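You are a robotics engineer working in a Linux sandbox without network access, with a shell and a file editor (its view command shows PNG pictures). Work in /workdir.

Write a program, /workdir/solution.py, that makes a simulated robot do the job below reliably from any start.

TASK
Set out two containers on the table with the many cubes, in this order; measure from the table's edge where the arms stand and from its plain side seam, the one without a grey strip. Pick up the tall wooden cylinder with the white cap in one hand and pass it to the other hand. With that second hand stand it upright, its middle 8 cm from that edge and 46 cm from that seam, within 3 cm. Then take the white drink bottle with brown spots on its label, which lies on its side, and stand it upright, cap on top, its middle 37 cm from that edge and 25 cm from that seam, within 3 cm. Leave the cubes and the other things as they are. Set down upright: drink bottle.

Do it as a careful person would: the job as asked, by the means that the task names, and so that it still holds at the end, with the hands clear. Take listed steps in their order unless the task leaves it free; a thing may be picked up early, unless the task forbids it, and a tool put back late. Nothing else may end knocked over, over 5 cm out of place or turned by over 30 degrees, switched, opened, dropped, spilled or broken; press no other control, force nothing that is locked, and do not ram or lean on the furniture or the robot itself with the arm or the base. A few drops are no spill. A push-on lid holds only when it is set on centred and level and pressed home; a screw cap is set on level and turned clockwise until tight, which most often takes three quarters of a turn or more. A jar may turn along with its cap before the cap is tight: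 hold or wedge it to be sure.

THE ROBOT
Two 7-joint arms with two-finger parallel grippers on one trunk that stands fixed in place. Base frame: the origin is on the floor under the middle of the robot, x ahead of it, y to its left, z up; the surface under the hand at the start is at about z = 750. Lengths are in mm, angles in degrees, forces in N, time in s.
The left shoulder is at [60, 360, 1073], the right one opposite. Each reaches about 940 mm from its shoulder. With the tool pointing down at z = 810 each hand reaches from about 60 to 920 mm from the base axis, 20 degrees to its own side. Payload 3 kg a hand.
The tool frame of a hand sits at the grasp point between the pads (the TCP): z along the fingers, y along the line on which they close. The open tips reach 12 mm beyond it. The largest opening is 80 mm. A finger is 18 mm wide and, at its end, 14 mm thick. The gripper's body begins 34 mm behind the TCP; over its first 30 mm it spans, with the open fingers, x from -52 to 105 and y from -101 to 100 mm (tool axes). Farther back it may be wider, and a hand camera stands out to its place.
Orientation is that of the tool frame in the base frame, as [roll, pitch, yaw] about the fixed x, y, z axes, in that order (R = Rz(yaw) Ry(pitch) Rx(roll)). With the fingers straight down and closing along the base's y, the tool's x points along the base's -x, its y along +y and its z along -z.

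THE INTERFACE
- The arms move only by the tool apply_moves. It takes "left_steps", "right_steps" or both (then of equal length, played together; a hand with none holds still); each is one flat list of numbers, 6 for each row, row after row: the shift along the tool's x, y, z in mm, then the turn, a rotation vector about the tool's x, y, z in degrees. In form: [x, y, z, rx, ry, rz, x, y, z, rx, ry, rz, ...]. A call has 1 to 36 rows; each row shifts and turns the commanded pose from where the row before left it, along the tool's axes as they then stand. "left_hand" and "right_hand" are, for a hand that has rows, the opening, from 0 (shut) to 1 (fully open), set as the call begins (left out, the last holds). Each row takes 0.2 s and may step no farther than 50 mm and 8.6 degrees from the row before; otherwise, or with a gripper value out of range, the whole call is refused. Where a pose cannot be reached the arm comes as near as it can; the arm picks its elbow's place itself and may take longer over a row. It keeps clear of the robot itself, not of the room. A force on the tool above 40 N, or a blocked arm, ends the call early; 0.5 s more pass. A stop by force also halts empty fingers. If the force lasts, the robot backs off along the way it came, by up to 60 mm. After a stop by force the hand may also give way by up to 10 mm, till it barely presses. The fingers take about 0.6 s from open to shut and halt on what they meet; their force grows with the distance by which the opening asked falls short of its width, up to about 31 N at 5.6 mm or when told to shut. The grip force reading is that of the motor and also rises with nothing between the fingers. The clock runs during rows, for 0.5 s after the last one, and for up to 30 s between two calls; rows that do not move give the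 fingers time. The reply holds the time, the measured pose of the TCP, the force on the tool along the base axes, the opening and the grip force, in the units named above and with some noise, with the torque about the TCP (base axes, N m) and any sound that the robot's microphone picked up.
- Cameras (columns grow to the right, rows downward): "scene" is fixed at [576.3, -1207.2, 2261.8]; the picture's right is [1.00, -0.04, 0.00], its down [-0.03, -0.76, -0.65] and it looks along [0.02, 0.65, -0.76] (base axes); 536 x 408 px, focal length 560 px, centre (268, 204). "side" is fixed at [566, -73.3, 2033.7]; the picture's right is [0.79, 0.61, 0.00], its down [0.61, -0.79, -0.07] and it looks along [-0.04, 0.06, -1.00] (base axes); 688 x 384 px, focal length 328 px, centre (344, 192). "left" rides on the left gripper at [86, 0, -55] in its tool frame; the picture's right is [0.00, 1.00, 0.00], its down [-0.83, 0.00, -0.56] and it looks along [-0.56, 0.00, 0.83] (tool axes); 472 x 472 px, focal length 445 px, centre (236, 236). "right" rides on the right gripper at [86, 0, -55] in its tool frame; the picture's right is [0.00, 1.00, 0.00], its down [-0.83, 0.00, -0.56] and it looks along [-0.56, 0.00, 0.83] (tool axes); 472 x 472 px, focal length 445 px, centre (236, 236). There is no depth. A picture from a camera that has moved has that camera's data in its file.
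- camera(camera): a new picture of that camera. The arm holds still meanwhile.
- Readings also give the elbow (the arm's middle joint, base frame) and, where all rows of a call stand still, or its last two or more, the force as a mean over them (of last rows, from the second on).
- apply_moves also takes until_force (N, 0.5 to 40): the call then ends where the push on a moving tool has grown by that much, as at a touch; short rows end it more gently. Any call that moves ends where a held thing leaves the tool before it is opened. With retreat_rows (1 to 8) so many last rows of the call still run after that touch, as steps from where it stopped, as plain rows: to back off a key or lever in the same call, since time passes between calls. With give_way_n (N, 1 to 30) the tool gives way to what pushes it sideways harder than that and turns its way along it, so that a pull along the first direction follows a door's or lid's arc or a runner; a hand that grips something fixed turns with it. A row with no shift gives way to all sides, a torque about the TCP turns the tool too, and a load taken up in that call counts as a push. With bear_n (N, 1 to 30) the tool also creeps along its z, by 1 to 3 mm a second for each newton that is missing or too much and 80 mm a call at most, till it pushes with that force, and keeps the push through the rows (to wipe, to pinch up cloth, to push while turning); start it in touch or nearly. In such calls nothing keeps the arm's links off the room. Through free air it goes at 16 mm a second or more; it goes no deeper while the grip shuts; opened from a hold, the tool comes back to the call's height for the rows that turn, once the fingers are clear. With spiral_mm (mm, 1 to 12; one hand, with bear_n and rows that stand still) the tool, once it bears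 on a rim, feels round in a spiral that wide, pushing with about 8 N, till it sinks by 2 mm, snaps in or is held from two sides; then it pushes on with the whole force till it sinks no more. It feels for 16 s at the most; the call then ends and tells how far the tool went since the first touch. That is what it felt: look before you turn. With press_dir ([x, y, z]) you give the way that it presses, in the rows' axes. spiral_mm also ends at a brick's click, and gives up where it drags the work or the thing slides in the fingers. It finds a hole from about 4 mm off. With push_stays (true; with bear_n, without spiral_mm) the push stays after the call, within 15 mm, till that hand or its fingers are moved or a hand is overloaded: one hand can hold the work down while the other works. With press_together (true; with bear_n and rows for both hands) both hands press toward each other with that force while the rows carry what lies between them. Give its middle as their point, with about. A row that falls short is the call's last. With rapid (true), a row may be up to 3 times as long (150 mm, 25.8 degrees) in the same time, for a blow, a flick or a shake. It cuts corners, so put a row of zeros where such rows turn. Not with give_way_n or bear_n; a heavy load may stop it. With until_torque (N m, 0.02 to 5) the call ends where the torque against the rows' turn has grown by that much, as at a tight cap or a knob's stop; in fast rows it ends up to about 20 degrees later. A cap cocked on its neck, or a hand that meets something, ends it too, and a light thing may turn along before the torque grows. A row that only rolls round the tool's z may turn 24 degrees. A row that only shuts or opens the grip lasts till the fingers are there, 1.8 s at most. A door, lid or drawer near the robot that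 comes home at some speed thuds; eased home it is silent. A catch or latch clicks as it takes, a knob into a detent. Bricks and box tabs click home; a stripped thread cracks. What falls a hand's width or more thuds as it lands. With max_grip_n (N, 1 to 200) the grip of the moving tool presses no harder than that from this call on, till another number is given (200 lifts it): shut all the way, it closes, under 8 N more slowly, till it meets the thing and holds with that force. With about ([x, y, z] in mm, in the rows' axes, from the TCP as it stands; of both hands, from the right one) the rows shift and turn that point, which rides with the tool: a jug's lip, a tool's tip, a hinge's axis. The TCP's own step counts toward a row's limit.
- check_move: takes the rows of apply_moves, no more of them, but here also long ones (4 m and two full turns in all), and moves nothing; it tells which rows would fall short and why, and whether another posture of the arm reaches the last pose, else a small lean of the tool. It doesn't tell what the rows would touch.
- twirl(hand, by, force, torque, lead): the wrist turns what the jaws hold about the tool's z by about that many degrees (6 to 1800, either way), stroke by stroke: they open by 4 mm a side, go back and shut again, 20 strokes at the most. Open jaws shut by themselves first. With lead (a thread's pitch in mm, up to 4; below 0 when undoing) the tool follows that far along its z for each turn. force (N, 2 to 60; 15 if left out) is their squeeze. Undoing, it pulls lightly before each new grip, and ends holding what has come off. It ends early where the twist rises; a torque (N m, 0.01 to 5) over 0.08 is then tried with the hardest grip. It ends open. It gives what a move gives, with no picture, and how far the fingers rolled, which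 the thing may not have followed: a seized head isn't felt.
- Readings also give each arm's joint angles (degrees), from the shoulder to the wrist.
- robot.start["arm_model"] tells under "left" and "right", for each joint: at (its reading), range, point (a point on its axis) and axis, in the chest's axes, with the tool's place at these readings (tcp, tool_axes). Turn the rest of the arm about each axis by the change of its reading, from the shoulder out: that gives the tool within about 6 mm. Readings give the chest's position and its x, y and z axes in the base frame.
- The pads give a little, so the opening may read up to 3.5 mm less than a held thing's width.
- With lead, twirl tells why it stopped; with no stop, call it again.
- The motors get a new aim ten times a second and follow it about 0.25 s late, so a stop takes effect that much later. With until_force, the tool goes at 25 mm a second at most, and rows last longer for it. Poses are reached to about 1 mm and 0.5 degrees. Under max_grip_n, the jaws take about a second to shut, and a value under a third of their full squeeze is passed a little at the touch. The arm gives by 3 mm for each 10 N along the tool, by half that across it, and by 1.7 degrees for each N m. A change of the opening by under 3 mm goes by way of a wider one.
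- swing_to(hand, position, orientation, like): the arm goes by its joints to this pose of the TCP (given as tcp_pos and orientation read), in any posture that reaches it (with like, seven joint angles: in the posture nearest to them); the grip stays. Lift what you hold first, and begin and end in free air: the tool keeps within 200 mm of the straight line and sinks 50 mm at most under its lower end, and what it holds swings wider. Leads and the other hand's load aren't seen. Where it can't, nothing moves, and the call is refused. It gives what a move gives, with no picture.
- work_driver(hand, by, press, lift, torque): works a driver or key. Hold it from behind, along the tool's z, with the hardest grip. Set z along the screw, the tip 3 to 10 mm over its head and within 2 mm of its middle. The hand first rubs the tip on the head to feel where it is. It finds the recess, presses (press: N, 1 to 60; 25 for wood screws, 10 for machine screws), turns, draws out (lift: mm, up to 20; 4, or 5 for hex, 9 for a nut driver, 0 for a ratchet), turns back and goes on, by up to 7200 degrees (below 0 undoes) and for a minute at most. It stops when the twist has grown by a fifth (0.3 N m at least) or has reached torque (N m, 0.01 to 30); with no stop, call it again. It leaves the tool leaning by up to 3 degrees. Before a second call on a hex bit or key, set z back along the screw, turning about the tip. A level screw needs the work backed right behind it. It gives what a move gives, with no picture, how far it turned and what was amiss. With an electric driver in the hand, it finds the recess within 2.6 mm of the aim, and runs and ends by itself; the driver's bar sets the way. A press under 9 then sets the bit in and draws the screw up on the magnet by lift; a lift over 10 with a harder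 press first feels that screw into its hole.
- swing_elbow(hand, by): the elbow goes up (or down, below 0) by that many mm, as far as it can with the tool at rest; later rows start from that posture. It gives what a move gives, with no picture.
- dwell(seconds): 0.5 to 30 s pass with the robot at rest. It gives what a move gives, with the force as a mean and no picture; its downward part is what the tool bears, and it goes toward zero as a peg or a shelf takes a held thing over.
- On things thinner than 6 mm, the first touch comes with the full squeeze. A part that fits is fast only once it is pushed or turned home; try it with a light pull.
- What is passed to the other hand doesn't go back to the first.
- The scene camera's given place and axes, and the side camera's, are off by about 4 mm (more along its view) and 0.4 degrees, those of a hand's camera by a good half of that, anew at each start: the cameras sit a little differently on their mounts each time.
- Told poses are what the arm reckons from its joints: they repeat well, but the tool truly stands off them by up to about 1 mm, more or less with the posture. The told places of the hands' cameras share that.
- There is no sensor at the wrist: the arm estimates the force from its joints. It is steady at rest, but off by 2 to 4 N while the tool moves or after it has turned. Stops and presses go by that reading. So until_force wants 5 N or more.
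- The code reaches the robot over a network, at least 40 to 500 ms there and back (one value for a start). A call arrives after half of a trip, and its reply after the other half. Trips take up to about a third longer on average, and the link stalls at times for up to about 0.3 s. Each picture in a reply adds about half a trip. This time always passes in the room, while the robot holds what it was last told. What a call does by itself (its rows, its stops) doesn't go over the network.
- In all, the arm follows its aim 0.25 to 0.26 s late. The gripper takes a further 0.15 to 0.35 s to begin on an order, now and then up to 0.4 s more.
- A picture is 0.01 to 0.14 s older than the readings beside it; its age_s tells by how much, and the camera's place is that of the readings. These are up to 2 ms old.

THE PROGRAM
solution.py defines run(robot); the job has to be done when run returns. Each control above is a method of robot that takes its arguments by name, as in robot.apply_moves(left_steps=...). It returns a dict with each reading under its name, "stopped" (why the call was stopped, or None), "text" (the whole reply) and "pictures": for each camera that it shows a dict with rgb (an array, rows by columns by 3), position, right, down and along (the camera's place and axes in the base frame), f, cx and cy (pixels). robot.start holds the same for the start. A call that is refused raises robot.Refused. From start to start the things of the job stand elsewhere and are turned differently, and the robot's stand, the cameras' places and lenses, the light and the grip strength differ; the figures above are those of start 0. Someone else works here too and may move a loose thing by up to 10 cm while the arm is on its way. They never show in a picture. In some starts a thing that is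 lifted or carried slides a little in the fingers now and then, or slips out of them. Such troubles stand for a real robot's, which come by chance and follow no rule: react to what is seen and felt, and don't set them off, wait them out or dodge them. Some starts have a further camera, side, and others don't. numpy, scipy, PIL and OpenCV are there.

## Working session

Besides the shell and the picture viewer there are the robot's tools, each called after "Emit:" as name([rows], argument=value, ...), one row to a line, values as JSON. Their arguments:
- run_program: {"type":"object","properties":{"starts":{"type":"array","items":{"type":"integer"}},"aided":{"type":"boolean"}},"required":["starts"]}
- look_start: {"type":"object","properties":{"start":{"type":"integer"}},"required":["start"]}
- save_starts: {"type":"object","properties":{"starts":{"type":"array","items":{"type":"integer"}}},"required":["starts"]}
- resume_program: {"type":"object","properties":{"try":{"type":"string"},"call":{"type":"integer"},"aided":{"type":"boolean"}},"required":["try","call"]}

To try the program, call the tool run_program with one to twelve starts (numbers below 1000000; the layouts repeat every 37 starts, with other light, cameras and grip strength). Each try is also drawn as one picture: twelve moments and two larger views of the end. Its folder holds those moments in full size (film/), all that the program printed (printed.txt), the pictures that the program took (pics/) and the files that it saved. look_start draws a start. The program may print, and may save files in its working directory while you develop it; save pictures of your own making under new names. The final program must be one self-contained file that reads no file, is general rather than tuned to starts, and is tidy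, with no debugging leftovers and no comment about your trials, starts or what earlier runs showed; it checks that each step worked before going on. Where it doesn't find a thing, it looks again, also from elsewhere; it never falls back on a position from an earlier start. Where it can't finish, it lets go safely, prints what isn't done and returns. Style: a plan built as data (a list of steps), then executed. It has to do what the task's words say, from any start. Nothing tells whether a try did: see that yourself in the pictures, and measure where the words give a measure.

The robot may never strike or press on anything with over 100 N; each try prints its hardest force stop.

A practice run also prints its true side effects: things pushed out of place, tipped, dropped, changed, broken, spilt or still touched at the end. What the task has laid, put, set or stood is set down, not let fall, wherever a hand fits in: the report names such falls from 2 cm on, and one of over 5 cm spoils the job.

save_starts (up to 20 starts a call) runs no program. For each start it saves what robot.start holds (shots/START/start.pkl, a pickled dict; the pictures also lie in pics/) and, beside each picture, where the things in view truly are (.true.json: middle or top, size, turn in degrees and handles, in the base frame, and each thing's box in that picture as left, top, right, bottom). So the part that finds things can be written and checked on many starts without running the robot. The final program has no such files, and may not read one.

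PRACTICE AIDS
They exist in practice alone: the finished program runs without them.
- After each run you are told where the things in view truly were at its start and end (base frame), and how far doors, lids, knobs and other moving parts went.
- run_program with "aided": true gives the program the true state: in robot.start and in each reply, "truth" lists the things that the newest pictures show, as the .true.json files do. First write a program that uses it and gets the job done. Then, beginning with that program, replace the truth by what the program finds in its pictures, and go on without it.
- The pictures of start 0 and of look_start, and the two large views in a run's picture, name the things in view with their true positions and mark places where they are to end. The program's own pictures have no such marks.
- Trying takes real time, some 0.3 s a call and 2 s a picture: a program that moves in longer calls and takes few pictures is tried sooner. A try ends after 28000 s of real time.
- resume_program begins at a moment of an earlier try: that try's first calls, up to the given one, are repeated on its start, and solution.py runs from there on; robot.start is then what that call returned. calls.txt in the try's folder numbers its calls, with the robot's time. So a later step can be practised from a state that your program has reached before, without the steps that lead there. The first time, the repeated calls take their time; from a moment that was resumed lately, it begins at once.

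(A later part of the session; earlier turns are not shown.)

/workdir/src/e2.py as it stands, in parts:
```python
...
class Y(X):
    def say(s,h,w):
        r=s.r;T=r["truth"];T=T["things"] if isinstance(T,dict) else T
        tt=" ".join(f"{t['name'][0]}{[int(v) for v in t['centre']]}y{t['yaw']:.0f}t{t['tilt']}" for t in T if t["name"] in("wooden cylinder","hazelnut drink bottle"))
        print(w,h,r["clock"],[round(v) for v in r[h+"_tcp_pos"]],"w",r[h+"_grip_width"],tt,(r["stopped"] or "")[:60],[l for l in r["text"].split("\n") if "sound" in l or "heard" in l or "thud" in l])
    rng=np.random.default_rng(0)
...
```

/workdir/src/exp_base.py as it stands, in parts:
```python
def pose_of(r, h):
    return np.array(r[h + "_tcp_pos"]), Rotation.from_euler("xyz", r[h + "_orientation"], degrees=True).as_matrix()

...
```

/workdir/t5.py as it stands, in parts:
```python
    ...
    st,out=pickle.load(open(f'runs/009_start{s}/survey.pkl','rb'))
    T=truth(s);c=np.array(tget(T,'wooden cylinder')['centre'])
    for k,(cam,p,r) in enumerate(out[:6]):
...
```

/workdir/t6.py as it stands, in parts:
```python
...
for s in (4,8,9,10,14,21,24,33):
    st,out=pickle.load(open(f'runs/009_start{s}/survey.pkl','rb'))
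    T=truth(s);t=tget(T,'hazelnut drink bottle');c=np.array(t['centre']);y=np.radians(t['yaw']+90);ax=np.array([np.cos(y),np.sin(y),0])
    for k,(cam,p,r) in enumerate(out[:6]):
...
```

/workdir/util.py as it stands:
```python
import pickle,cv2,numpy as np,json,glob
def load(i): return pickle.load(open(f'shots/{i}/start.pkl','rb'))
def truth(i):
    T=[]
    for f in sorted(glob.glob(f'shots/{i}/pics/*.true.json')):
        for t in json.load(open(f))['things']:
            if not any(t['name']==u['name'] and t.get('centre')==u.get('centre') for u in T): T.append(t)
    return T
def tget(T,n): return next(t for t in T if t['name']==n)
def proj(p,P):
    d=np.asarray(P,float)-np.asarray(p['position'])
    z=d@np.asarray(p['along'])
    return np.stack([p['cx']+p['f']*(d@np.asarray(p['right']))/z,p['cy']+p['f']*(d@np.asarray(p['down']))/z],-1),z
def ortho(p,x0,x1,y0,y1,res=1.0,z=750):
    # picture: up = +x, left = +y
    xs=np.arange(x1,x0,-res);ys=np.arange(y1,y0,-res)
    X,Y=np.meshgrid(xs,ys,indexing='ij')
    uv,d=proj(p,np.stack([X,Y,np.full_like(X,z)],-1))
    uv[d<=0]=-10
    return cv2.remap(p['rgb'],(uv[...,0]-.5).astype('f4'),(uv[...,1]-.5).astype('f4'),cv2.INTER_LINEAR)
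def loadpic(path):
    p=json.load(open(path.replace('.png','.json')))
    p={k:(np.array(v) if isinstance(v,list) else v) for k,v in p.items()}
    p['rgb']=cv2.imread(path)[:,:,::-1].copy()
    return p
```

```bash
cd /workdir; cat > src/a_head.py <<'E'
"""Sets out the wooden cylinder, passed from hand to hand, and the drink bottle on the table.

The job is the list PLAN at the end of the file. Everything is measured with the hands' cameras.
Lengths are in mm and angles in degrees, in the robot's base frame unless said otherwise.
"""
from collections import namedtuple

import cv2
import numpy as np
from scipy import ndimage
from scipy.spatial.transform import Rotation

TABLE_Z = 750.0
UP = np.array([0.0, 0.0, 1.0])
OTHER = {"left": "right", "right": "left"}
SIDE = {"left": 1.0, "right": -1.0}


class Setback(Exception):
    """A step went wrong; another attempt may mend it."""


# ------------------------------------------------------------------------------------ geometry

def unit(v):
    v = np.asarray(v, float)
    return v / (np.linalg.norm(v, axis=-1, keepdims=True) + 1e-12)


def heading(deg):
    a = np.radians(deg)
    return np.stack([np.cos(a), np.sin(a), np.zeros_like(a)], -1)


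def turn(axis, deg):
    return Rotation.from_rotvec(np.multiply.outer(np.radians(deg), unit(axis))).as_matrix()


def angle(a, b):
    return np.degrees(np.arccos(np.clip(unit(a) @ unit(b), -1, 1)))


def square_to(v, axis):
    """The direction nearest to v that is square to the unit vector axis."""
    return unit(np.asarray(v, float) - axis * np.dot(v, axis))


def frame(z, x):
    """Axes with the third along z and the first as near to x as may be."""
    z = unit(z)
    x = square_to(x, z)
    return np.column_stack([x, np.cross(z, x), z])


def on_table(point):
    return np.array([point[0], point[1], TABLE_Z])


def ramp(x, low, high):
    return np.clip((x - low) / (high - low), 0, 1)


def rod(a, b, radius):
    """Spheres (x, y, z, radius) that fill a rod from a to b."""
    count = int(np.linalg.norm(b - a) / radius) + 2
    return np.column_stack([np.linspace(a, b, count), np.full(count, radius)])

E
cat > src/c_vision.py <<'E'

# -------------------------------------------------------------------------------------- vision

def table_white(rgb):
    """The colour that the bare table has in a picture that is mostly of it."""
    pixels = cv2.blur(rgb.astype(np.float32), (5, 5)).reshape(-1, 3)
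    light = pixels.mean(1)
    grey = np.ptp(pixels, axis=1) < 0.3 * pixels.max(1)
    return np.median(pixels[grey & (light >= np.median(light[grey]))], axis=0)


class View:
    """A picture as maps of the colours that matter. Blockers are spheres that hide what lies behind."""

    COARSE = 4

    def __init__(self, picture, white, blockers):
        self.eye = np.array(picture["position"], float)
        self.axes = unit([picture[key] for key in ("right", "down", "along")])
        self.focal = picture["f"]
        self.centre = np.array([picture["cx"], picture["cy"]]) - 0.5
        rgb = cv2.GaussianBlur(picture["rgb"].astype(np.float32), (0, 0), 0.7) / white + 0.02
        red, yellow = np.log(rgb[..., 0] / rgb[..., 1]), np.log(rgb[..., 1] / rgb[..., 2])
        light = rgb.max(2)
        hue = np.degrees(np.arctan2(yellow, red))
        chroma = np.hypot(red, yellow) * ramp(light, 0.1, 0.2)
        coloured = ramp(chroma, 0.12, 0.32)
        maps = {"light": np.log(rgb.mean(2)), "coloured": coloured,
                "cos": coloured * np.cos(np.radians(hue)), "sin": coloured * np.sin(np.radians(hue)),
                "wood": coloured * ramp(hue, 46, 54) * ramp(hue, 82, 74) * ramp(chroma, 0.8, 0.62),
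                "brown": coloured * ramp(hue, 8, 16) * ramp(hue, 46, 38) * ramp(chroma, 1.05, 0.85)}
        self.maps = {name: values.astype(np.float32) for name, values in maps.items()}
        self.size = np.array(light.shape[::-1])
        self.free = self._free_range(blockers)

    def _free_range(self, blockers):
        """How far the camera sees before a blocker, on a coarse grid of pixels."""
        columns, rows = (np.arange(0, n, self.COARSE) + (self.COARSE - 1) / 2 for n in self.size)
        rays = self.rays(np.stack(np.meshgrid(columns, rows), -1))
        centres = blockers[:, :3] - self.eye
        ahead = rays @ centres.T
        depth = ahead ** 2 - (centres ** 2).sum(1) + blockers[:, 3] ** 2
        entry = ahead - np.sqrt(np.maximum(depth, 0))
        return np.where((depth > 0) & (entry > 0), entry, np.inf).min(2, initial=np.inf)

    def rays(self, pixels):
        flat = (pixels - self.centre) / self.focal
        return unit(np.concatenate([flat, np.ones_like(flat[..., :1])], -1) @ self.axes)

    def on_level(self, rays, z):
        return self.eye + rays * ((z - self.eye[2]) / np.minimum(rays[:, 2], -1e-3))[:, None]

    def sample(self, name, points):
        """A map's values at a two-dimensional array of points, and which points are in sight."""
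        local = (points - self.eye) @ self.axes.T
        pixels = local[..., :2] * self.focal / np.maximum(local[..., 2:], 1) + self.centre
        inside = np.clip(pixels, 1, self.size - 2)
        cell = (inside / self.COARSE).astype(int)
        seen = (local[..., 2] > 1) & (inside == pixels).all(-1)
        seen &= np.linalg.norm(local, axis=-1) < self.free[cell[..., 1], cell[..., 0]]
        return cv2.remap(self.maps[name], inside.astype(np.float32), None, cv2.INTER_LINEAR), seen

    def littered(self, points):
        """The share of these places on the table that show something coloured."""
        values, seen = self.sample("coloured", np.array([[[*p[:2], TABLE_Z + 15] for p in points]]))
        return float((values * seen).mean())


Sighting = namedtuple("Sighting", "score foot axis")


class Shape:
    """A round container: its outline (height, radius) and where its colour begins and ends.

    A mark is (weight, pairs). A pair is (height, swell, height, swell, bearing): the colour is due
    at the first point and not at the second. Swell adds to the radius; bearing runs from -1 to 1
    across the side that faces the camera. Plain heights are those that bear no colour."""

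    def __init__(self, outline, colour, span, marks, plain):
        self.outline = np.array(outline, float).T
        self.length, self.radius = self.outline.max(1)
        self.colour, self.span = colour, span
        self.pairs = np.array([pair for _, pairs in marks for pair in pairs], float).T
        self.groups = np.repeat(np.eye(len(marks)), [len(pairs) for _, pairs in marks], axis=0)
        self.weights = np.array([weight for weight, _ in marks])
        self.plain = np.array([(h, 0, bearing) for h in plain for bearing in (-0.5, 0, 0.5)]).T

    def surface(self, eye, foot, axis, height, swell, bearing):
        """Points on the side that faces the eye, for a batch of poses."""
        beyond = ((eye - foot) * axis).sum(1, keepdims=True)
        toward = eye - foot - beyond * axis
        radius = np.interp(height, *self.outline) + swell
        around = bearing * np.arccos(np.minimum(radius / (np.linalg.norm(toward, axis=1)[:, None] + 1), 1))
        # Seen from beyond its foot, a body ends at the foot's far rim.
        front = np.where((beyond < 0) & (height <= 6) & (self.span[0] == 0), -1, 1)
        toward = unit(toward)
        return (foot[:, None] + height[:, None] * axis[:, None]
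                + (radius * np.cos(around) * front)[..., None] * toward[:, None]
                + (radius * np.sin(around))[..., None] * np.cross(axis, toward)[:, None])

    def match(self, view, foot, axis):
        """How well each pose fits the view (up to 1), and how much of the marks is in sight."""
        def probe(name, *places):
            return view.sample(name, self.surface(view.eye, foot, axis, *places))

        due, seen_due = probe(self.colour, *self.pairs[[0, 1, 4]])
        undue, seen_undue = probe(self.colour, *self.pairs[[2, 3, 4]])
        stain, seen_stain = probe("coloured", *self.plain)
        seen = seen_due & seen_undue
        count = np.maximum(seen @ self.groups, 0.5 * self.groups.sum(0))
        score = (((due - undue) * seen) @ self.groups / count) @ self.weights
        return score - 0.4 * (stain * seen_stain).mean(1), (seen @ self.groups / count) @ self.weights

    def fit(self, view, foot, axis, normal, spread, rng):
        """The best pose near the given one, shifted and turned in the plane square to normal.
        Spread is (mm, degrees)."""
        plane = frame(normal, (0.6, 0.3, 0.1))[:, :2]
        middle = foot + axis * self.length / 2
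        scale = np.array([spread[0], spread[0], spread[1]], float)
        mean, shape = np.zeros(3), np.diag(scale ** 2)
        for _ in range(8):
            tries = np.vstack([mean, rng.multivariate_normal(mean, shape, 160)])
            axes = turn(normal, tries[:, 2]) @ axis
            feet = middle + tries[:, :2] @ plane.T - axes * self.length / 2
            score = self.match(view, feet, axes)[0]
            best = np.argsort(0.002 * ((tries / scale) ** 2).sum(1) - score)[:16]
            mean, shape = tries[best].mean(0), 1.5 * np.cov(tries[best].T) + np.diag([0.1, 0.1, 0.02])
        return Sighting(score[best[0]], feet[best[0]], axes[best[0]])

    def find(self, view, rng, count=3000):
        """The best pose on the table anywhere in the view, standing or lying."""
        solid = cv2.erode(view.maps[self.colour], np.ones((3, 3), np.uint8)) > 0.6
        if not solid.any():
            return Sighting(0.0, view.eye, UP)
        rays = view.rays(rng.choice(np.argwhere(solid), count)[:, ::-1])
        height = rng.uniform(*self.span, count)
        radius = np.interp(height, *self.outline)[:, None]
        standing = view.on_level(rays, TABLE_Z + height) + radius * unit(rays * (1, 1, 0))
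        standing[:, 2] = TABLE_Z
        ways = heading(rng.uniform(0, 360, count))
        lying = view.on_level(rays, TABLE_Z + self.radius + 0.7 * radius[:, 0]) + radius * rays
        lying[:, 2] = TABLE_Z + self.radius
        found = []
        for feet, axes in (standing, np.tile(UP, (count, 1))), (lying - height[:, None] * ways, ways):
            score = self.match(view, feet, axes)[0]
            for _ in range(4):
                best = np.argmax(score)
                found.append(self.fit(view, feet[best], axes[best], UP, (10, 6), rng))
                score[np.linalg.norm(feet - feet[best], axis=1) < 30] = -1
        best = max(found, key=lambda sighting: sighting.score)
        if best.axis[2] < 0.5:
            other_way = best.foot + best.axis * sum(self.span), -best.axis
            found.append(self.fit(view, *other_way, UP, (10, 3), rng))
        return max(found, key=lambda sighting: sighting.score)


def flanks(heights, margins):
    """Pairs across both sides of the outline."""
    return [(h, -m, h, m, side) for h in heights for m in margins for side in (-1, 1)]


def border(inside, outside):
    """Pairs across a ring where the colour ends, from heights inside to heights outside it."""
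    return [(a, 0, b, 0, bearing) for a, b in zip(inside, outside) for bearing in np.linspace(-0.7, 0.7, 5)]


CYLINDER = Shape(
    outline=[(0, 26), (240, 26)], colour="wood", span=(0, 213), plain=(224, 232),
    marks=[(0.5, flanks(np.linspace(12, 203, 12), (1, 3, 8))),
           (0.25, border((211.5, 209, 205), (214.5, 217, 222))),
           (0.25, border((1.5, 3, 6), (-1.5, -4, -9)))])
BOTTLE = Shape(
    outline=[(0, 26), (4, 29), (9, 29.5), (31, 29.5), (64, 27.3), (96, 29.5), (116, 29.5), (123, 27.5),
             (133, 23), (142, 17.5), (144, 19), (166, 18.5)],
    colour="brown", span=(129, 141), plain=(104, 112, 154, 160),
    marks=[(0.25, flanks((132, 135, 138), (1.5, 3, 6))),
           (0.15, border((139.5, 138, 136), (143, 146, 150))),
           (0.15, border((131, 134), (123, 119))),
           (0.3, border((6.5, 7.5, 8.5), (1, 14, 13))),
           (0.15, [(7.5, -m, 7.5, m, side) for m in (1, 2, 4) for side in (-1, 1)])])
E
cat > t7.py <<'E'
import pickle,sys,time
exec(open('src/a_head.py').read());exec(open('src/c_vision.py').read())
from util import *
np.set_printoptions(precision=1,suppress=True,linewidth=200)
rng=np.random.default_rng(0)
FING=np.array([(0, s * y, z, r) for s in (-1, 1) for y, z, r in ((47, 3, 16), (54, -16, 19))], float)
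for s in (4,8,9,10,14,21,24,33):
    st,out=pickle.load(open(f'runs/009_start{s}/survey.pkl','rb'))
    T=truth(s);t=tget(T,'hazelnut drink bottle');bax=heading(t['yaw']+90.);bf=np.array(t['centre'])-81*bax
    cf=on_table(tget(T,'wooden cylinder')['centre'])
    W={}
    for k,(cam,p,r) in enumerate(out[:6]):
        W.setdefault(cam,table_white(p['rgb']))
        R=Rotation.from_euler('xyz',r[cam+'_orientation'],degrees=True).as_matrix()
        bl=np.column_stack([r[cam+'_tcp_pos']+FING[:,:3]@R.T,FING[:,3]])
        t0=time.time();v=View(p,W[cam],bl);line=f'{s} {k} {cam[0]}'
        for sh,f,a in((CYLINDER,cf,UP),(BOTTLE,bf,bax)):
            g=sh.find(v,rng);cov=sh.match(v,f[None],a[None])[1][0]
            e=g.foot+g.axis*sh.length/2-f-a*sh.length/2
            line+=f' | cov {cov:.2f} sc {g.score:.2f} '+(f'{e} {angle(a,g.axis):.1f}' if np.linalg.norm(e)<40 else 'WRONG')
        print(line,f'{time.time()-t0:.1f}s')
E
python t7.py
```

```text
4 0 r | cov 0.00 sc 0.00 WRONG | cov 0.00 sc 0.29 WRONG 0.9s
4 1 l | cov 0.00 sc 0.28 WRONG | cov 1.00 sc 0.83 [3.3 1.4 0.5] 0.4 2.1s
4 2 r | cov 1.00 sc 0.66 [1.1 1.7 0. ] 0.0 | cov 0.00 sc 0.32 WRONG 1.8s
4 3 l | cov 0.38 sc 0.36 WRONG | cov 0.00 sc 0.29 WRONG 1.6s
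4 4 r | cov 1.00 sc 0.57 [-1.  -1.6 -0. ] 0.0 | cov 1.00 sc 0.80 [-2.7 -1.7  0.5] 0.7 1.6s
4 5 l | cov 0.00 sc 0.27 WRONG | cov 0.00 sc 0.30 WRONG 1.7s
8 0 r | cov 0.00 sc 0.00 WRONG | cov 0.48 sc 0.47 [-4.2 -2.5  0.5] 6.4 0.7s
8 1 l | cov 0.00 sc 0.28 WRONG | cov 1.00 sc 0.77 [ 1.2 -0.9  0.5] 0.2 1.6s
8 2 r | cov 1.00 sc 0.76 [ 0.8  1.8 -0. ] 0.0 | cov 0.00 sc 0.23 WRONG 1.5s
8 3 l | cov 0.61 sc 0.48 [ 2.2 -3.4  0. ] 0.0 | cov 0.00 sc 0.30 WRONG 1.5s
8 4 r | cov 1.00 sc 0.77 [ 0.5 -1.6  0. ] 0.0 | cov 1.00 sc 0.87 [-2.1  0.6  0.5] 1.4 1.5s
8 5 l | cov 0.00 sc 0.28 WRONG | cov 0.00 sc 0.27 WRONG 1.6s
9 0 r | cov 0.00 sc 0.00 WRONG | cov 0.00 sc 0.27 WRONG 0.5s
9 1 l | cov 0.00 sc 0.29 WRONG | cov 1.00 sc 0.89 [ 7.4 -0.   0.5] 0.1 1.4s
9 2 r | cov 1.00 sc 0.69 [-1.8 -1.6 -0. ] 0.0 | cov 0.00 sc 0.28 WRONG 1.4s
9 3 l | cov 0.00 sc 0.22 WRONG | cov 0.00 sc 0.27 WRONG 1.8s
9 4 r | cov 0.68 sc 0.54 [-2.7 -1.7 -0. ] 0.0 | cov 1.00 sc 0.84 [-2.1 -2.8  0.5] 1.1 1.7s
9 5 l | cov 0.00 sc 0.28 WRONG | cov 0.10 sc 0.33 WRONG 1.5s
10 0 r | cov 0.00 sc 0.00 WRONG | cov 0.00 sc 0.00 WRONG 0.0s
10 1 l | cov 0.00 sc 0.28 WRONG | cov 1.00 sc 0.91 [-0.2 -1.8  0.5] 0.6 1.3s
10 2 r | cov 0.95 sc 0.63 [9.4 2.4 0. ] 0.0 | cov 0.00 sc 0.26 WRONG 1.2s
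10 3 l | cov 1.00 sc 0.70 [ 3.1 -3.5 -0. ] 0.0 | cov 0.00 sc 0.31 WRONG 1.5s
10 4 r | cov 0.61 sc 0.50 [ 9.7 -3.1  0. ] 0.0 | cov 1.00 sc 0.79 [ 2.1 -2.1  0.5] 0.4 1.5s
10 5 l | cov 0.00 sc 0.31 WRONG | cov 0.45 sc 0.33 WRONG 1.5s
14 0 r | cov 0.00 sc 0.00 WRONG | cov 1.00 sc 0.82 [ 4.1 -2.8  0.5] 0.3 0.6s
14 1 l | cov 0.00 sc 0.29 WRONG | cov 0.00 sc 0.18 WRONG 1.5s
14 2 r | cov 1.00 sc 0.81 [ 8.7 -3.1 -0. ] 0.0 | cov 0.00 sc 0.21 WRONG 1.1s
14 3 l | cov 0.00 sc 0.23 WRONG | cov 0.00 sc 0.26 WRONG 1.4s
14 4 r | cov 0.00 sc 0.32 WRONG | cov 0.00 sc 0.22 WRONG 1.3s
14 5 l | cov 0.00 sc 0.31 WRONG | cov 0.00 sc 0.17 WRONG 1.1s
21 0 r | cov 0.00 sc 0.00 WRONG | cov 0.00 sc 0.27 WRONG 0.5s
21 1 l | cov 1.00 sc 0.58 [ 1.2 -0.5  0. ] 0.0 | cov 1.00 sc 0.86 [ 0.4 -1.3  0.5] 0.5 1.1s
21 2 r | cov 0.25 sc 0.22 [ 0.3  0.1 -0. ] 0.0 | cov 0.00 sc 0.29 WRONG 1.3s
21 3 l | cov 1.00 sc 0.63 [ 1.2 -2.9  0. ] 0.0 | cov 0.00 sc 0.34 WRONG 1.2s
21 4 r | cov 1.00 sc 0.63 [1.5 0.  0. ] 0.0 | cov 1.00 sc 0.78 [ 0.1 -2.5  0.5] 0.2 1.2s
21 5 l | cov 0.75 sc 0.59 [ 2.6 -6.9  0. ] 0.0 | cov 0.45 sc 0.34 WRONG 1.1s
24 0 r | cov 0.00 sc 0.00 WRONG | cov 0.52 sc 0.51 [-5.9 -3.6  0.5] 4.2 0.4s
24 1 l | cov 0.00 sc 0.29 WRONG | cov 1.00 sc 0.82 [1.2 2.8 0.5] 0.2 1.1s
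24 2 r | cov 1.00 sc 0.77 [-0.2  0.6  0. ] 0.0 | cov 0.00 sc 0.27 WRONG 1.0s
24 3 l | cov 0.75 sc 0.61 [ 3.8  0.8 -0. ] 0.0 | cov 0.00 sc 0.28 WRONG 1.1s
24 4 r | cov 0.03 sc 0.28 WRONG | cov 1.00 sc 0.88 [-2.2 -1.7  0.5] 1.5 1.0s
24 5 l | cov 0.00 sc 0.29 WRONG | cov 0.00 sc 0.20 WRONG 1.1s
33 0 r | cov 0.00 sc 0.00 WRONG | cov 0.00 sc 0.24 WRONG 0.5s
33 1 l | cov 0.67 sc 0.57 [0.6 1.4 0. ] 0.0 | cov 1.00 sc 0.91 [0.6 3.4 0.5] 0.4 1.1s
33 2 r | cov 0.75 sc 0.68 [0.3 3.4 0. ] 0.0 | cov 0.00 sc 0.26 WRONG 1.0s
33 3 l | cov 0.98 sc 0.78 [ 2.6  3.3 -0. ] 0.0 | cov 0.00 sc 0.30 WRONG 1.1s
33 4 r | cov 1.00 sc 0.66 [-1.3  1.9 -0. ] 0.0 | cov 1.00 sc 0.84 [-2.1  1.2  0.5] 0.1 1.1s
33 5 l | cov 0.36 sc 0.34 [ 1.6  2.4 -0. ] 0.0 | cov 0.05 sc 0.32 WRONG 1.1s
```

```bash
cd /workdir; cat > t8.py <<'E'
import pickle,sys,time,re
exec(open('src/a_head.py').read());exec(open('src/c_vision.py').read())
from util import *
np.set_printoptions(precision=2,suppress=True,linewidth=200)
rng=np.random.default_rng(0)
def half(x,v):
    i=np.argmax((v[:-1]>=.5)!=(v[1:]>=.5));return x[i]+(x[i+1]-x[i])*(v[i]-.5)/(v[i]-v[i+1]+1e-9)
for s in range(7,19):
    d=f'runs/008_start{s}';fs=sorted(glob.glob(d+'/pics/*_right.png'))
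    L=open(d+'/log.txt').read();c=eval(re.search(r'TRUTH wooden cylinder (\[.*?\])',L)[1]);cf=on_table(c)
    w=table_white(loadpic(fs[0])['rgb']);p=loadpic(fs[1]);v=View(p,w,np.zeros((0,4)))
    g=CYLINDER.fit(v,cf,UP,UP,(8,3),rng)
    def prof(h,dr,b): return v.sample('wood',CYLINDER.surface(v.eye,g.foot[None],UP[None],np.array(h,float),np.array(dr,float),np.array(b,float)))[0].mean()
    x=np.arange(-4,4,.25);H=np.linspace(20,200,20)
    r=[half(x,np.array([prof(H,H*0+m,H*0+sd) for m in x])) for sd in(-1,1)]
    B=np.linspace(-.6,.6,9);x=np.arange(205,220,.25);top=half(x,np.array([prof(B*0+h,B*0,B) for h in x]))
    x=np.arange(8,-8,-.25);bot=half(x,np.array([prof(B*0+h,B*0,B) for h in x]))
    print(s,round(g.score,2),g.foot-cf,'fwd',((g.foot-cf)@unit((cf-v.eye)*(1,1,0))).round(1),'r',np.array(r),'top',round(top,1),'bot',round(bot,1),'in',prof(H,H*0-3,H*0+1).round(2),prof(H,H*0,H*0).round(2),prof(B*0+3,B*0,B).round(2))
E
python t8.py
```

```text
7 0.87 [-2.   -1.18 -0.  ] fwd -1.8 r [-0.52 -0.38] top 210.4 bot -0.2 in 1.0 1.0 1.0
8 0.98 [-2.05 -1.55 -0.  ] fwd -1.6 r [-0.11  0.07] top 213.5 bot -0.3 in 1.0 1.0 1.0
9 0.96 [-2.15  2.78 -0.  ] fwd 3.1 r [ 0.1  -0.27] top 212.0 bot 0.3 in 1.0 1.0 1.0
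10 0.98 [-1.27 -3.98 -0.  ] fwd -4.1 r [-0.19 -0.04] top 213.2 bot -0.2 in 1.0 1.0 1.0
11 0.85 [ 0.03 -1.77 -0.  ] fwd -1.8 r [-0.55 -0.41] top 209.3 bot 0.5 in 1.0 1.0 0.98
12 0.98 [3.75 0.57 0.  ] fwd 1.8 r [-0.08  0.08] top 213.1 bot 0.1 in 1.0 1.0 1.0
13 0.87 [2.31 0.7  0.  ] fwd 1.4 r [-0.3  -0.51] top 209.8 bot -0.0 in 1.0 1.0 0.99
14 0.88 [-3.01  3.   -0.  ] fwd -4.1 r [-0.21 -0.37] top 210.3 bot -0.4 in 1.0 1.0 1.0
15 0.89 [0.86 3.06 0.  ] fwd 3.2 r [-0.62 -0.05] top 211.4 bot 0.6 in 1.0 1.0 0.98
16 0.87 [ 4.14 -2.04  0.  ] fwd 4.6 r [-0.43 -0.26] top 210.0 bot -0.5 in 1.0 1.0 1.0
17 0.82 [ 3.33 -0.65  0.  ] fwd 0.5 r [-0.63 -0.37] top 209.2 bot 1.0 in 1.0 1.0 0.95
18 0.76 [0.81 0.17 0.  ] fwd 0.3 r [-0.54 -0.54] top 208.3 bot -0.6 in 1.0 1.0 1.0
```

```bash
cd /workdir; cat >> src/c_vision.py <<'E'


def strips(view, origin, across, offsets, reach):
    """Brightness along parallel lines on the table, one row for each offset; NaN where unseen."""
    light, seen = view.sample("light", origin + offsets[:, None, None] * across
                              + reach[:, None] * np.cross(UP, across))
    return np.where(seen, light - np.percentile(view.maps["light"], 70), np.nan)


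def find_edge(view):
    """The table's near edge, where a bright surface begins: (a point on it, its normal's heading)."""
    origin, offsets = on_table(view.eye), np.arange(-400.0, 300.0)

    def best_at(yaw):
        light = strips(view, origin, heading(yaw), offsets, np.linspace(-320, 320, 65))
        step = np.clip(light[4:] - light[:-4], -0.6, 0.6) * ramp(light[4:], -0.55, -0.35)
        score = np.nansum(step, 1) / np.maximum(np.isfinite(step).sum(1), 30)
        return score.max(), origin + offsets[score.argmax() + 2] * heading(yaw), yaw

    score, point, yaw = max(map(best_at, np.arange(-25, 25.1, 1.0)), key=lambda found: found[0])
    score, point, yaw = max(map(best_at, yaw + np.arange(-1, 1.05, 0.1)), key=lambda found: found[0])
    return (point, yaw) if score > 0.18 else None


def find_seam(view, point, yaw):
    """Where a thin dark line with bare table on both sides meets the edge."""
    offsets, best = np.arange(-420, 420, 0.5), (0.04, None)
    for skew in np.arange(-0.8, 0.81, 0.2):
        across = heading(yaw - 90 + skew)
        light = np.ma.masked_invalid(strips(view, point, across, offsets, np.linspace(15, 400, 78)))
        level = np.where(light.count(1) >= 30, np.ma.median(light, axis=1).filled(np.nan), np.nan)
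        beside = np.array([np.roll(level, shift) for shift in (-9, 9, -70, 70)])
        depth = np.where(np.ptp(beside, axis=0) < 0.15, beside[:2].min(0) - level, 0)
        depth = np.nan_to_num(depth[70:-70])
        if depth.max() > best[0]:
            best = depth.max(), point + offsets[70 + depth.argmax()] * across
    return best[1]


def coloured_cells(views, cells):
    """Which of these points have the same colour in all the views that show them, and in how many."""
    count, cos, sin = np.zeros((3, *cells.shape[:2]))
    for view in views:
        values, seen = view.sample("cos", cells)
        count += seen
        cos += values * seen
        sin += view.sample("sin", cells)[0] * seen
    return np.hypot(cos, sin) > 0.8 * np.maximum(count, 1), count


def table_grid(xs, ys, height):
    return np.stack([*np.meshgrid(xs, ys, indexing="ij"), np.full((len(xs), len(ys)), TABLE_Z + height)], -1)


def tall_things(views):
    """Upright rods (foot, top, radius) round whatever coloured stands out above the litter."""
    xs, ys = np.arange(150, 1150, 7.0), np.arange(-900, 900, 7.0)
    top = np.zeros((len(xs), len(ys)))
    for height in range(85, 260, 12):
        full, count = coloured_cells(views, table_grid(xs, ys, height))
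        top[ndimage.binary_opening(full & (count >= 3), np.ones((2, 2)))] = height
    labels, number = ndimage.label(ndimage.binary_dilation(top > 0))
    rods = []
    for label in range(1, number + 1):
        cells = table_grid(xs, ys, 0)[labels == label]
        foot = cells.mean(0)
        radius = max(30.0, np.linalg.norm(cells - foot, axis=1).max())
        rods.append((foot, foot + (top[labels == label].max() + 35 - radius) * UP, radius))
    return rods
E
cat > t9.py <<'E'
import pickle,sys,time
exec(open('src/a_head.py').read());exec(open('src/c_vision.py').read())
from util import *
np.set_printoptions(precision=1,suppress=True,linewidth=200)
rng=np.random.default_rng(0)
FING=np.array([(0, s * y, z, r) for s in (-1, 1) for y, z, r in ((47, 3, 16), (54, -16, 19))], float)
for s in (4,8,9,10,14,21,24,33):
    st,out=pickle.load(open(f'runs/009_start{s}/survey.pkl','rb'))
    T=truth(s);top=np.array(tget(T,'middle table')['top']);o=top-(680,100,750)
    W={};V=[]
    for k,(cam,p,r) in enumerate(out[:6]):
        W.setdefault(cam,table_white(p['rgb']))
        R=Rotation.from_euler('xyz',r[cam+'_orientation'],degrees=True).as_matrix()
        bl=np.column_stack([r[cam+'_tcp_pos']+FING[:,:3]@R.T,FING[:,3]])
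        t0=time.time();v=View(p,W[cam],bl);V.append(v)
        e=find_edge(v)
        if e:
            c=find_seam(v,*e);print(s,k,cam,'edge',(e[0]-o)[0].round(1),round(e[1],2),'seam',None if c is None else c-o,f'{time.time()-t0:.1f}s')
    t0=time.time();print('   tall',[(tuple((b-o).round().astype(int).tolist()),round(r)) for a,b,r in tall_things(V)],np.array(tget(T,'wooden cylinder')['centre'])-o,f'{time.time()-t0:.1f}s')
E
python t9.py
```

```text
4 0 right edge 244.0 -0.1 seam [ 244.7 -299.4  750. ] 0.9s
4 1 left edge 250.0 -0.0 seam [ 251.6 -101.   750. ] 1.0s
   tall [((796, 368, 898), 32)] [ 609. -120.  868.] 0.8s
8 0 right edge 246.5 -0.3 seam [ 246.6 -299.5  750. ] 0.8s
8 1 left edge 247.6 -0.2 seam None 0.9s
   tall [((559, 419, 876), 30), ((666, -47, 852), 30), ((793, 371, 899), 31)] [660. -57. 868.] 0.8s
9 0 right edge 244.3 0.2 seam [ 244.3 -301.3  750. ] 0.9s
9 1 left edge 254.0 0.2 seam [254.3 211.4 750. ] 1.0s
   tall [((811, 370, 877), 41)] [ 633. -175.  868.] 0.9s
10 0 right edge 249.1 -0.1 seam [ 249.4 -300.1  750. ] 1.0s
10 1 left edge 247.6 -0.2 seam [250.  216.7 750. ] 1.0s
   tall [((786, 371, 888), 30), ((845, -105, 876), 30), ((885, -70, 852), 30)] [900. -72. 868.] 0.9s
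14 0 right edge 251.1 0.1 seam [ 251.4 -303.8  750. ] 1.1s
14 1 left edge 244.8 -0.2 seam None 1.1s
   tall [((558, 429, 888), 30)] [973. -64. 868.] 0.8s
21 0 right edge 246.1 0.2 seam [ 245.5 -302.   750. ] 1.0s
21 1 left edge 246.5 -0.1 seam [248.7 219.4 750. ] 0.8s
   tall [((604, 2, 916), 38), ((791, 369, 894), 36)] [603.   3. 868.] 0.8s
24 0 right edge 245.0 0.1 seam [ 244.6 -302.4  750. ] 1.0s
24 1 left edge 247.4 0.2 seam None 0.9s
   tall [((557, 418, 876), 30), ((790, 368, 899), 31)] [871. -97. 868.] 0.8s
33 0 right edge 244.7 -0.0 seam [ 244.7 -298.9  750. ] 0.9s
33 1 left edge 248.4 -0.2 seam [249.6 217.1 750. ] 0.9s
   tall [((626, -32, 892), 38), ((792, 373, 895), 35)] [623. -33. 868.] 0.7s
```

```bash
cd /workdir; python - <<'E'
s=open('src/c_vision.py').read()
a=s.index('def find_seam');b=s.index('def coloured_cells')
s=s[:a]+'''def find_seam(view, point, yaw):
    """Where a thin dark line with bare table on both sides meets the edge."""
    offsets, best = np.arange(-420, 420, 0.5), (0.025, None)
    for skew in np.arange(-0.8, 0.81, 0.2):
        across = heading(yaw - 90 + skew)
        light = strips(view, point, across, offsets, np.linspace(15, 400, 78))
        near, far = (np.minimum(np.roll(light, n, 0), np.roll(light, -n, 0)) for n in (9, 60))
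        depth = np.minimum(near - light, far - light)
        count = np.isfinite(depth).sum(1)
        # The depth that three quarters of the line reach.
        depth = np.where(count >= 35, np.sort(depth, 1)[np.arange(len(depth)), count // 4], 0)[60:-60]
        if depth.max() > best[0]:
            best = depth.max(), point + offsets[60 + depth.argmax()] * across
    print('depth',best[0])
    return best[1]


'''+s[b:]
open('src/c_vision.py','w').write(s.replace("(0.025, None)","(-1, None)"))
E
python t9.py | grep -v tall | paste - -
```

```text
depth 0.09382549	4 0 right edge 244.0 -0.1 seam [ 244.2 -299.9  750. ] 0.9s
depth 0.0	4 1 left edge 250.0 -0.0 seam [255.4 521.5 750. ] 1.0s
depth 0.2963044	8 0 right edge 246.5 -0.3 seam [ 246.6 -299.5  750. ] 0.8s
depth 0.0	8 1 left edge 247.6 -0.2 seam [254.4 571.4 750. ] 0.7s
depth 0.17631851	9 0 right edge 244.3 0.2 seam [ 243.9 -301.8  750. ] 0.9s
depth 0.0	9 1 left edge 254.0 0.2 seam [258.1 519.9 750. ] 0.9s
depth 0.26950997	10 0 right edge 249.1 -0.1 seam [ 249.4 -300.1  750. ] 1.0s
depth 0.0	10 1 left edge 247.6 -0.2 seam [254.4 469.1 750. ] 0.9s
depth 0.3828169	14 0 right edge 251.1 0.1 seam [ 250.8 -303.3  750. ] 0.8s
depth 0.0	14 1 left edge 244.8 -0.2 seam [251.6 820.7 750. ] 0.8s
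depth 0.11915882	21 0 right edge 246.1 0.2 seam [ 245.5 -302.   750. ] 1.0s
depth 0.0	21 1 left edge 246.5 -0.1 seam [252.6 470.9 750. ] 1.0s
depth 0.31685373	24 0 right edge 245.0 0.1 seam [ 244.6 -302.4  750. ] 0.9s
depth 0.0	24 1 left edge 247.4 0.2 seam [251.5 570.  750. ] 0.9s
depth 0.4086514	33 0 right edge 244.7 -0.0 seam [ 245.2 -298.4  750. ] 0.7s
depth 0.0	33 1 left edge 248.4 -0.2 seam [255.2 520.  750. ] 0.8s
```

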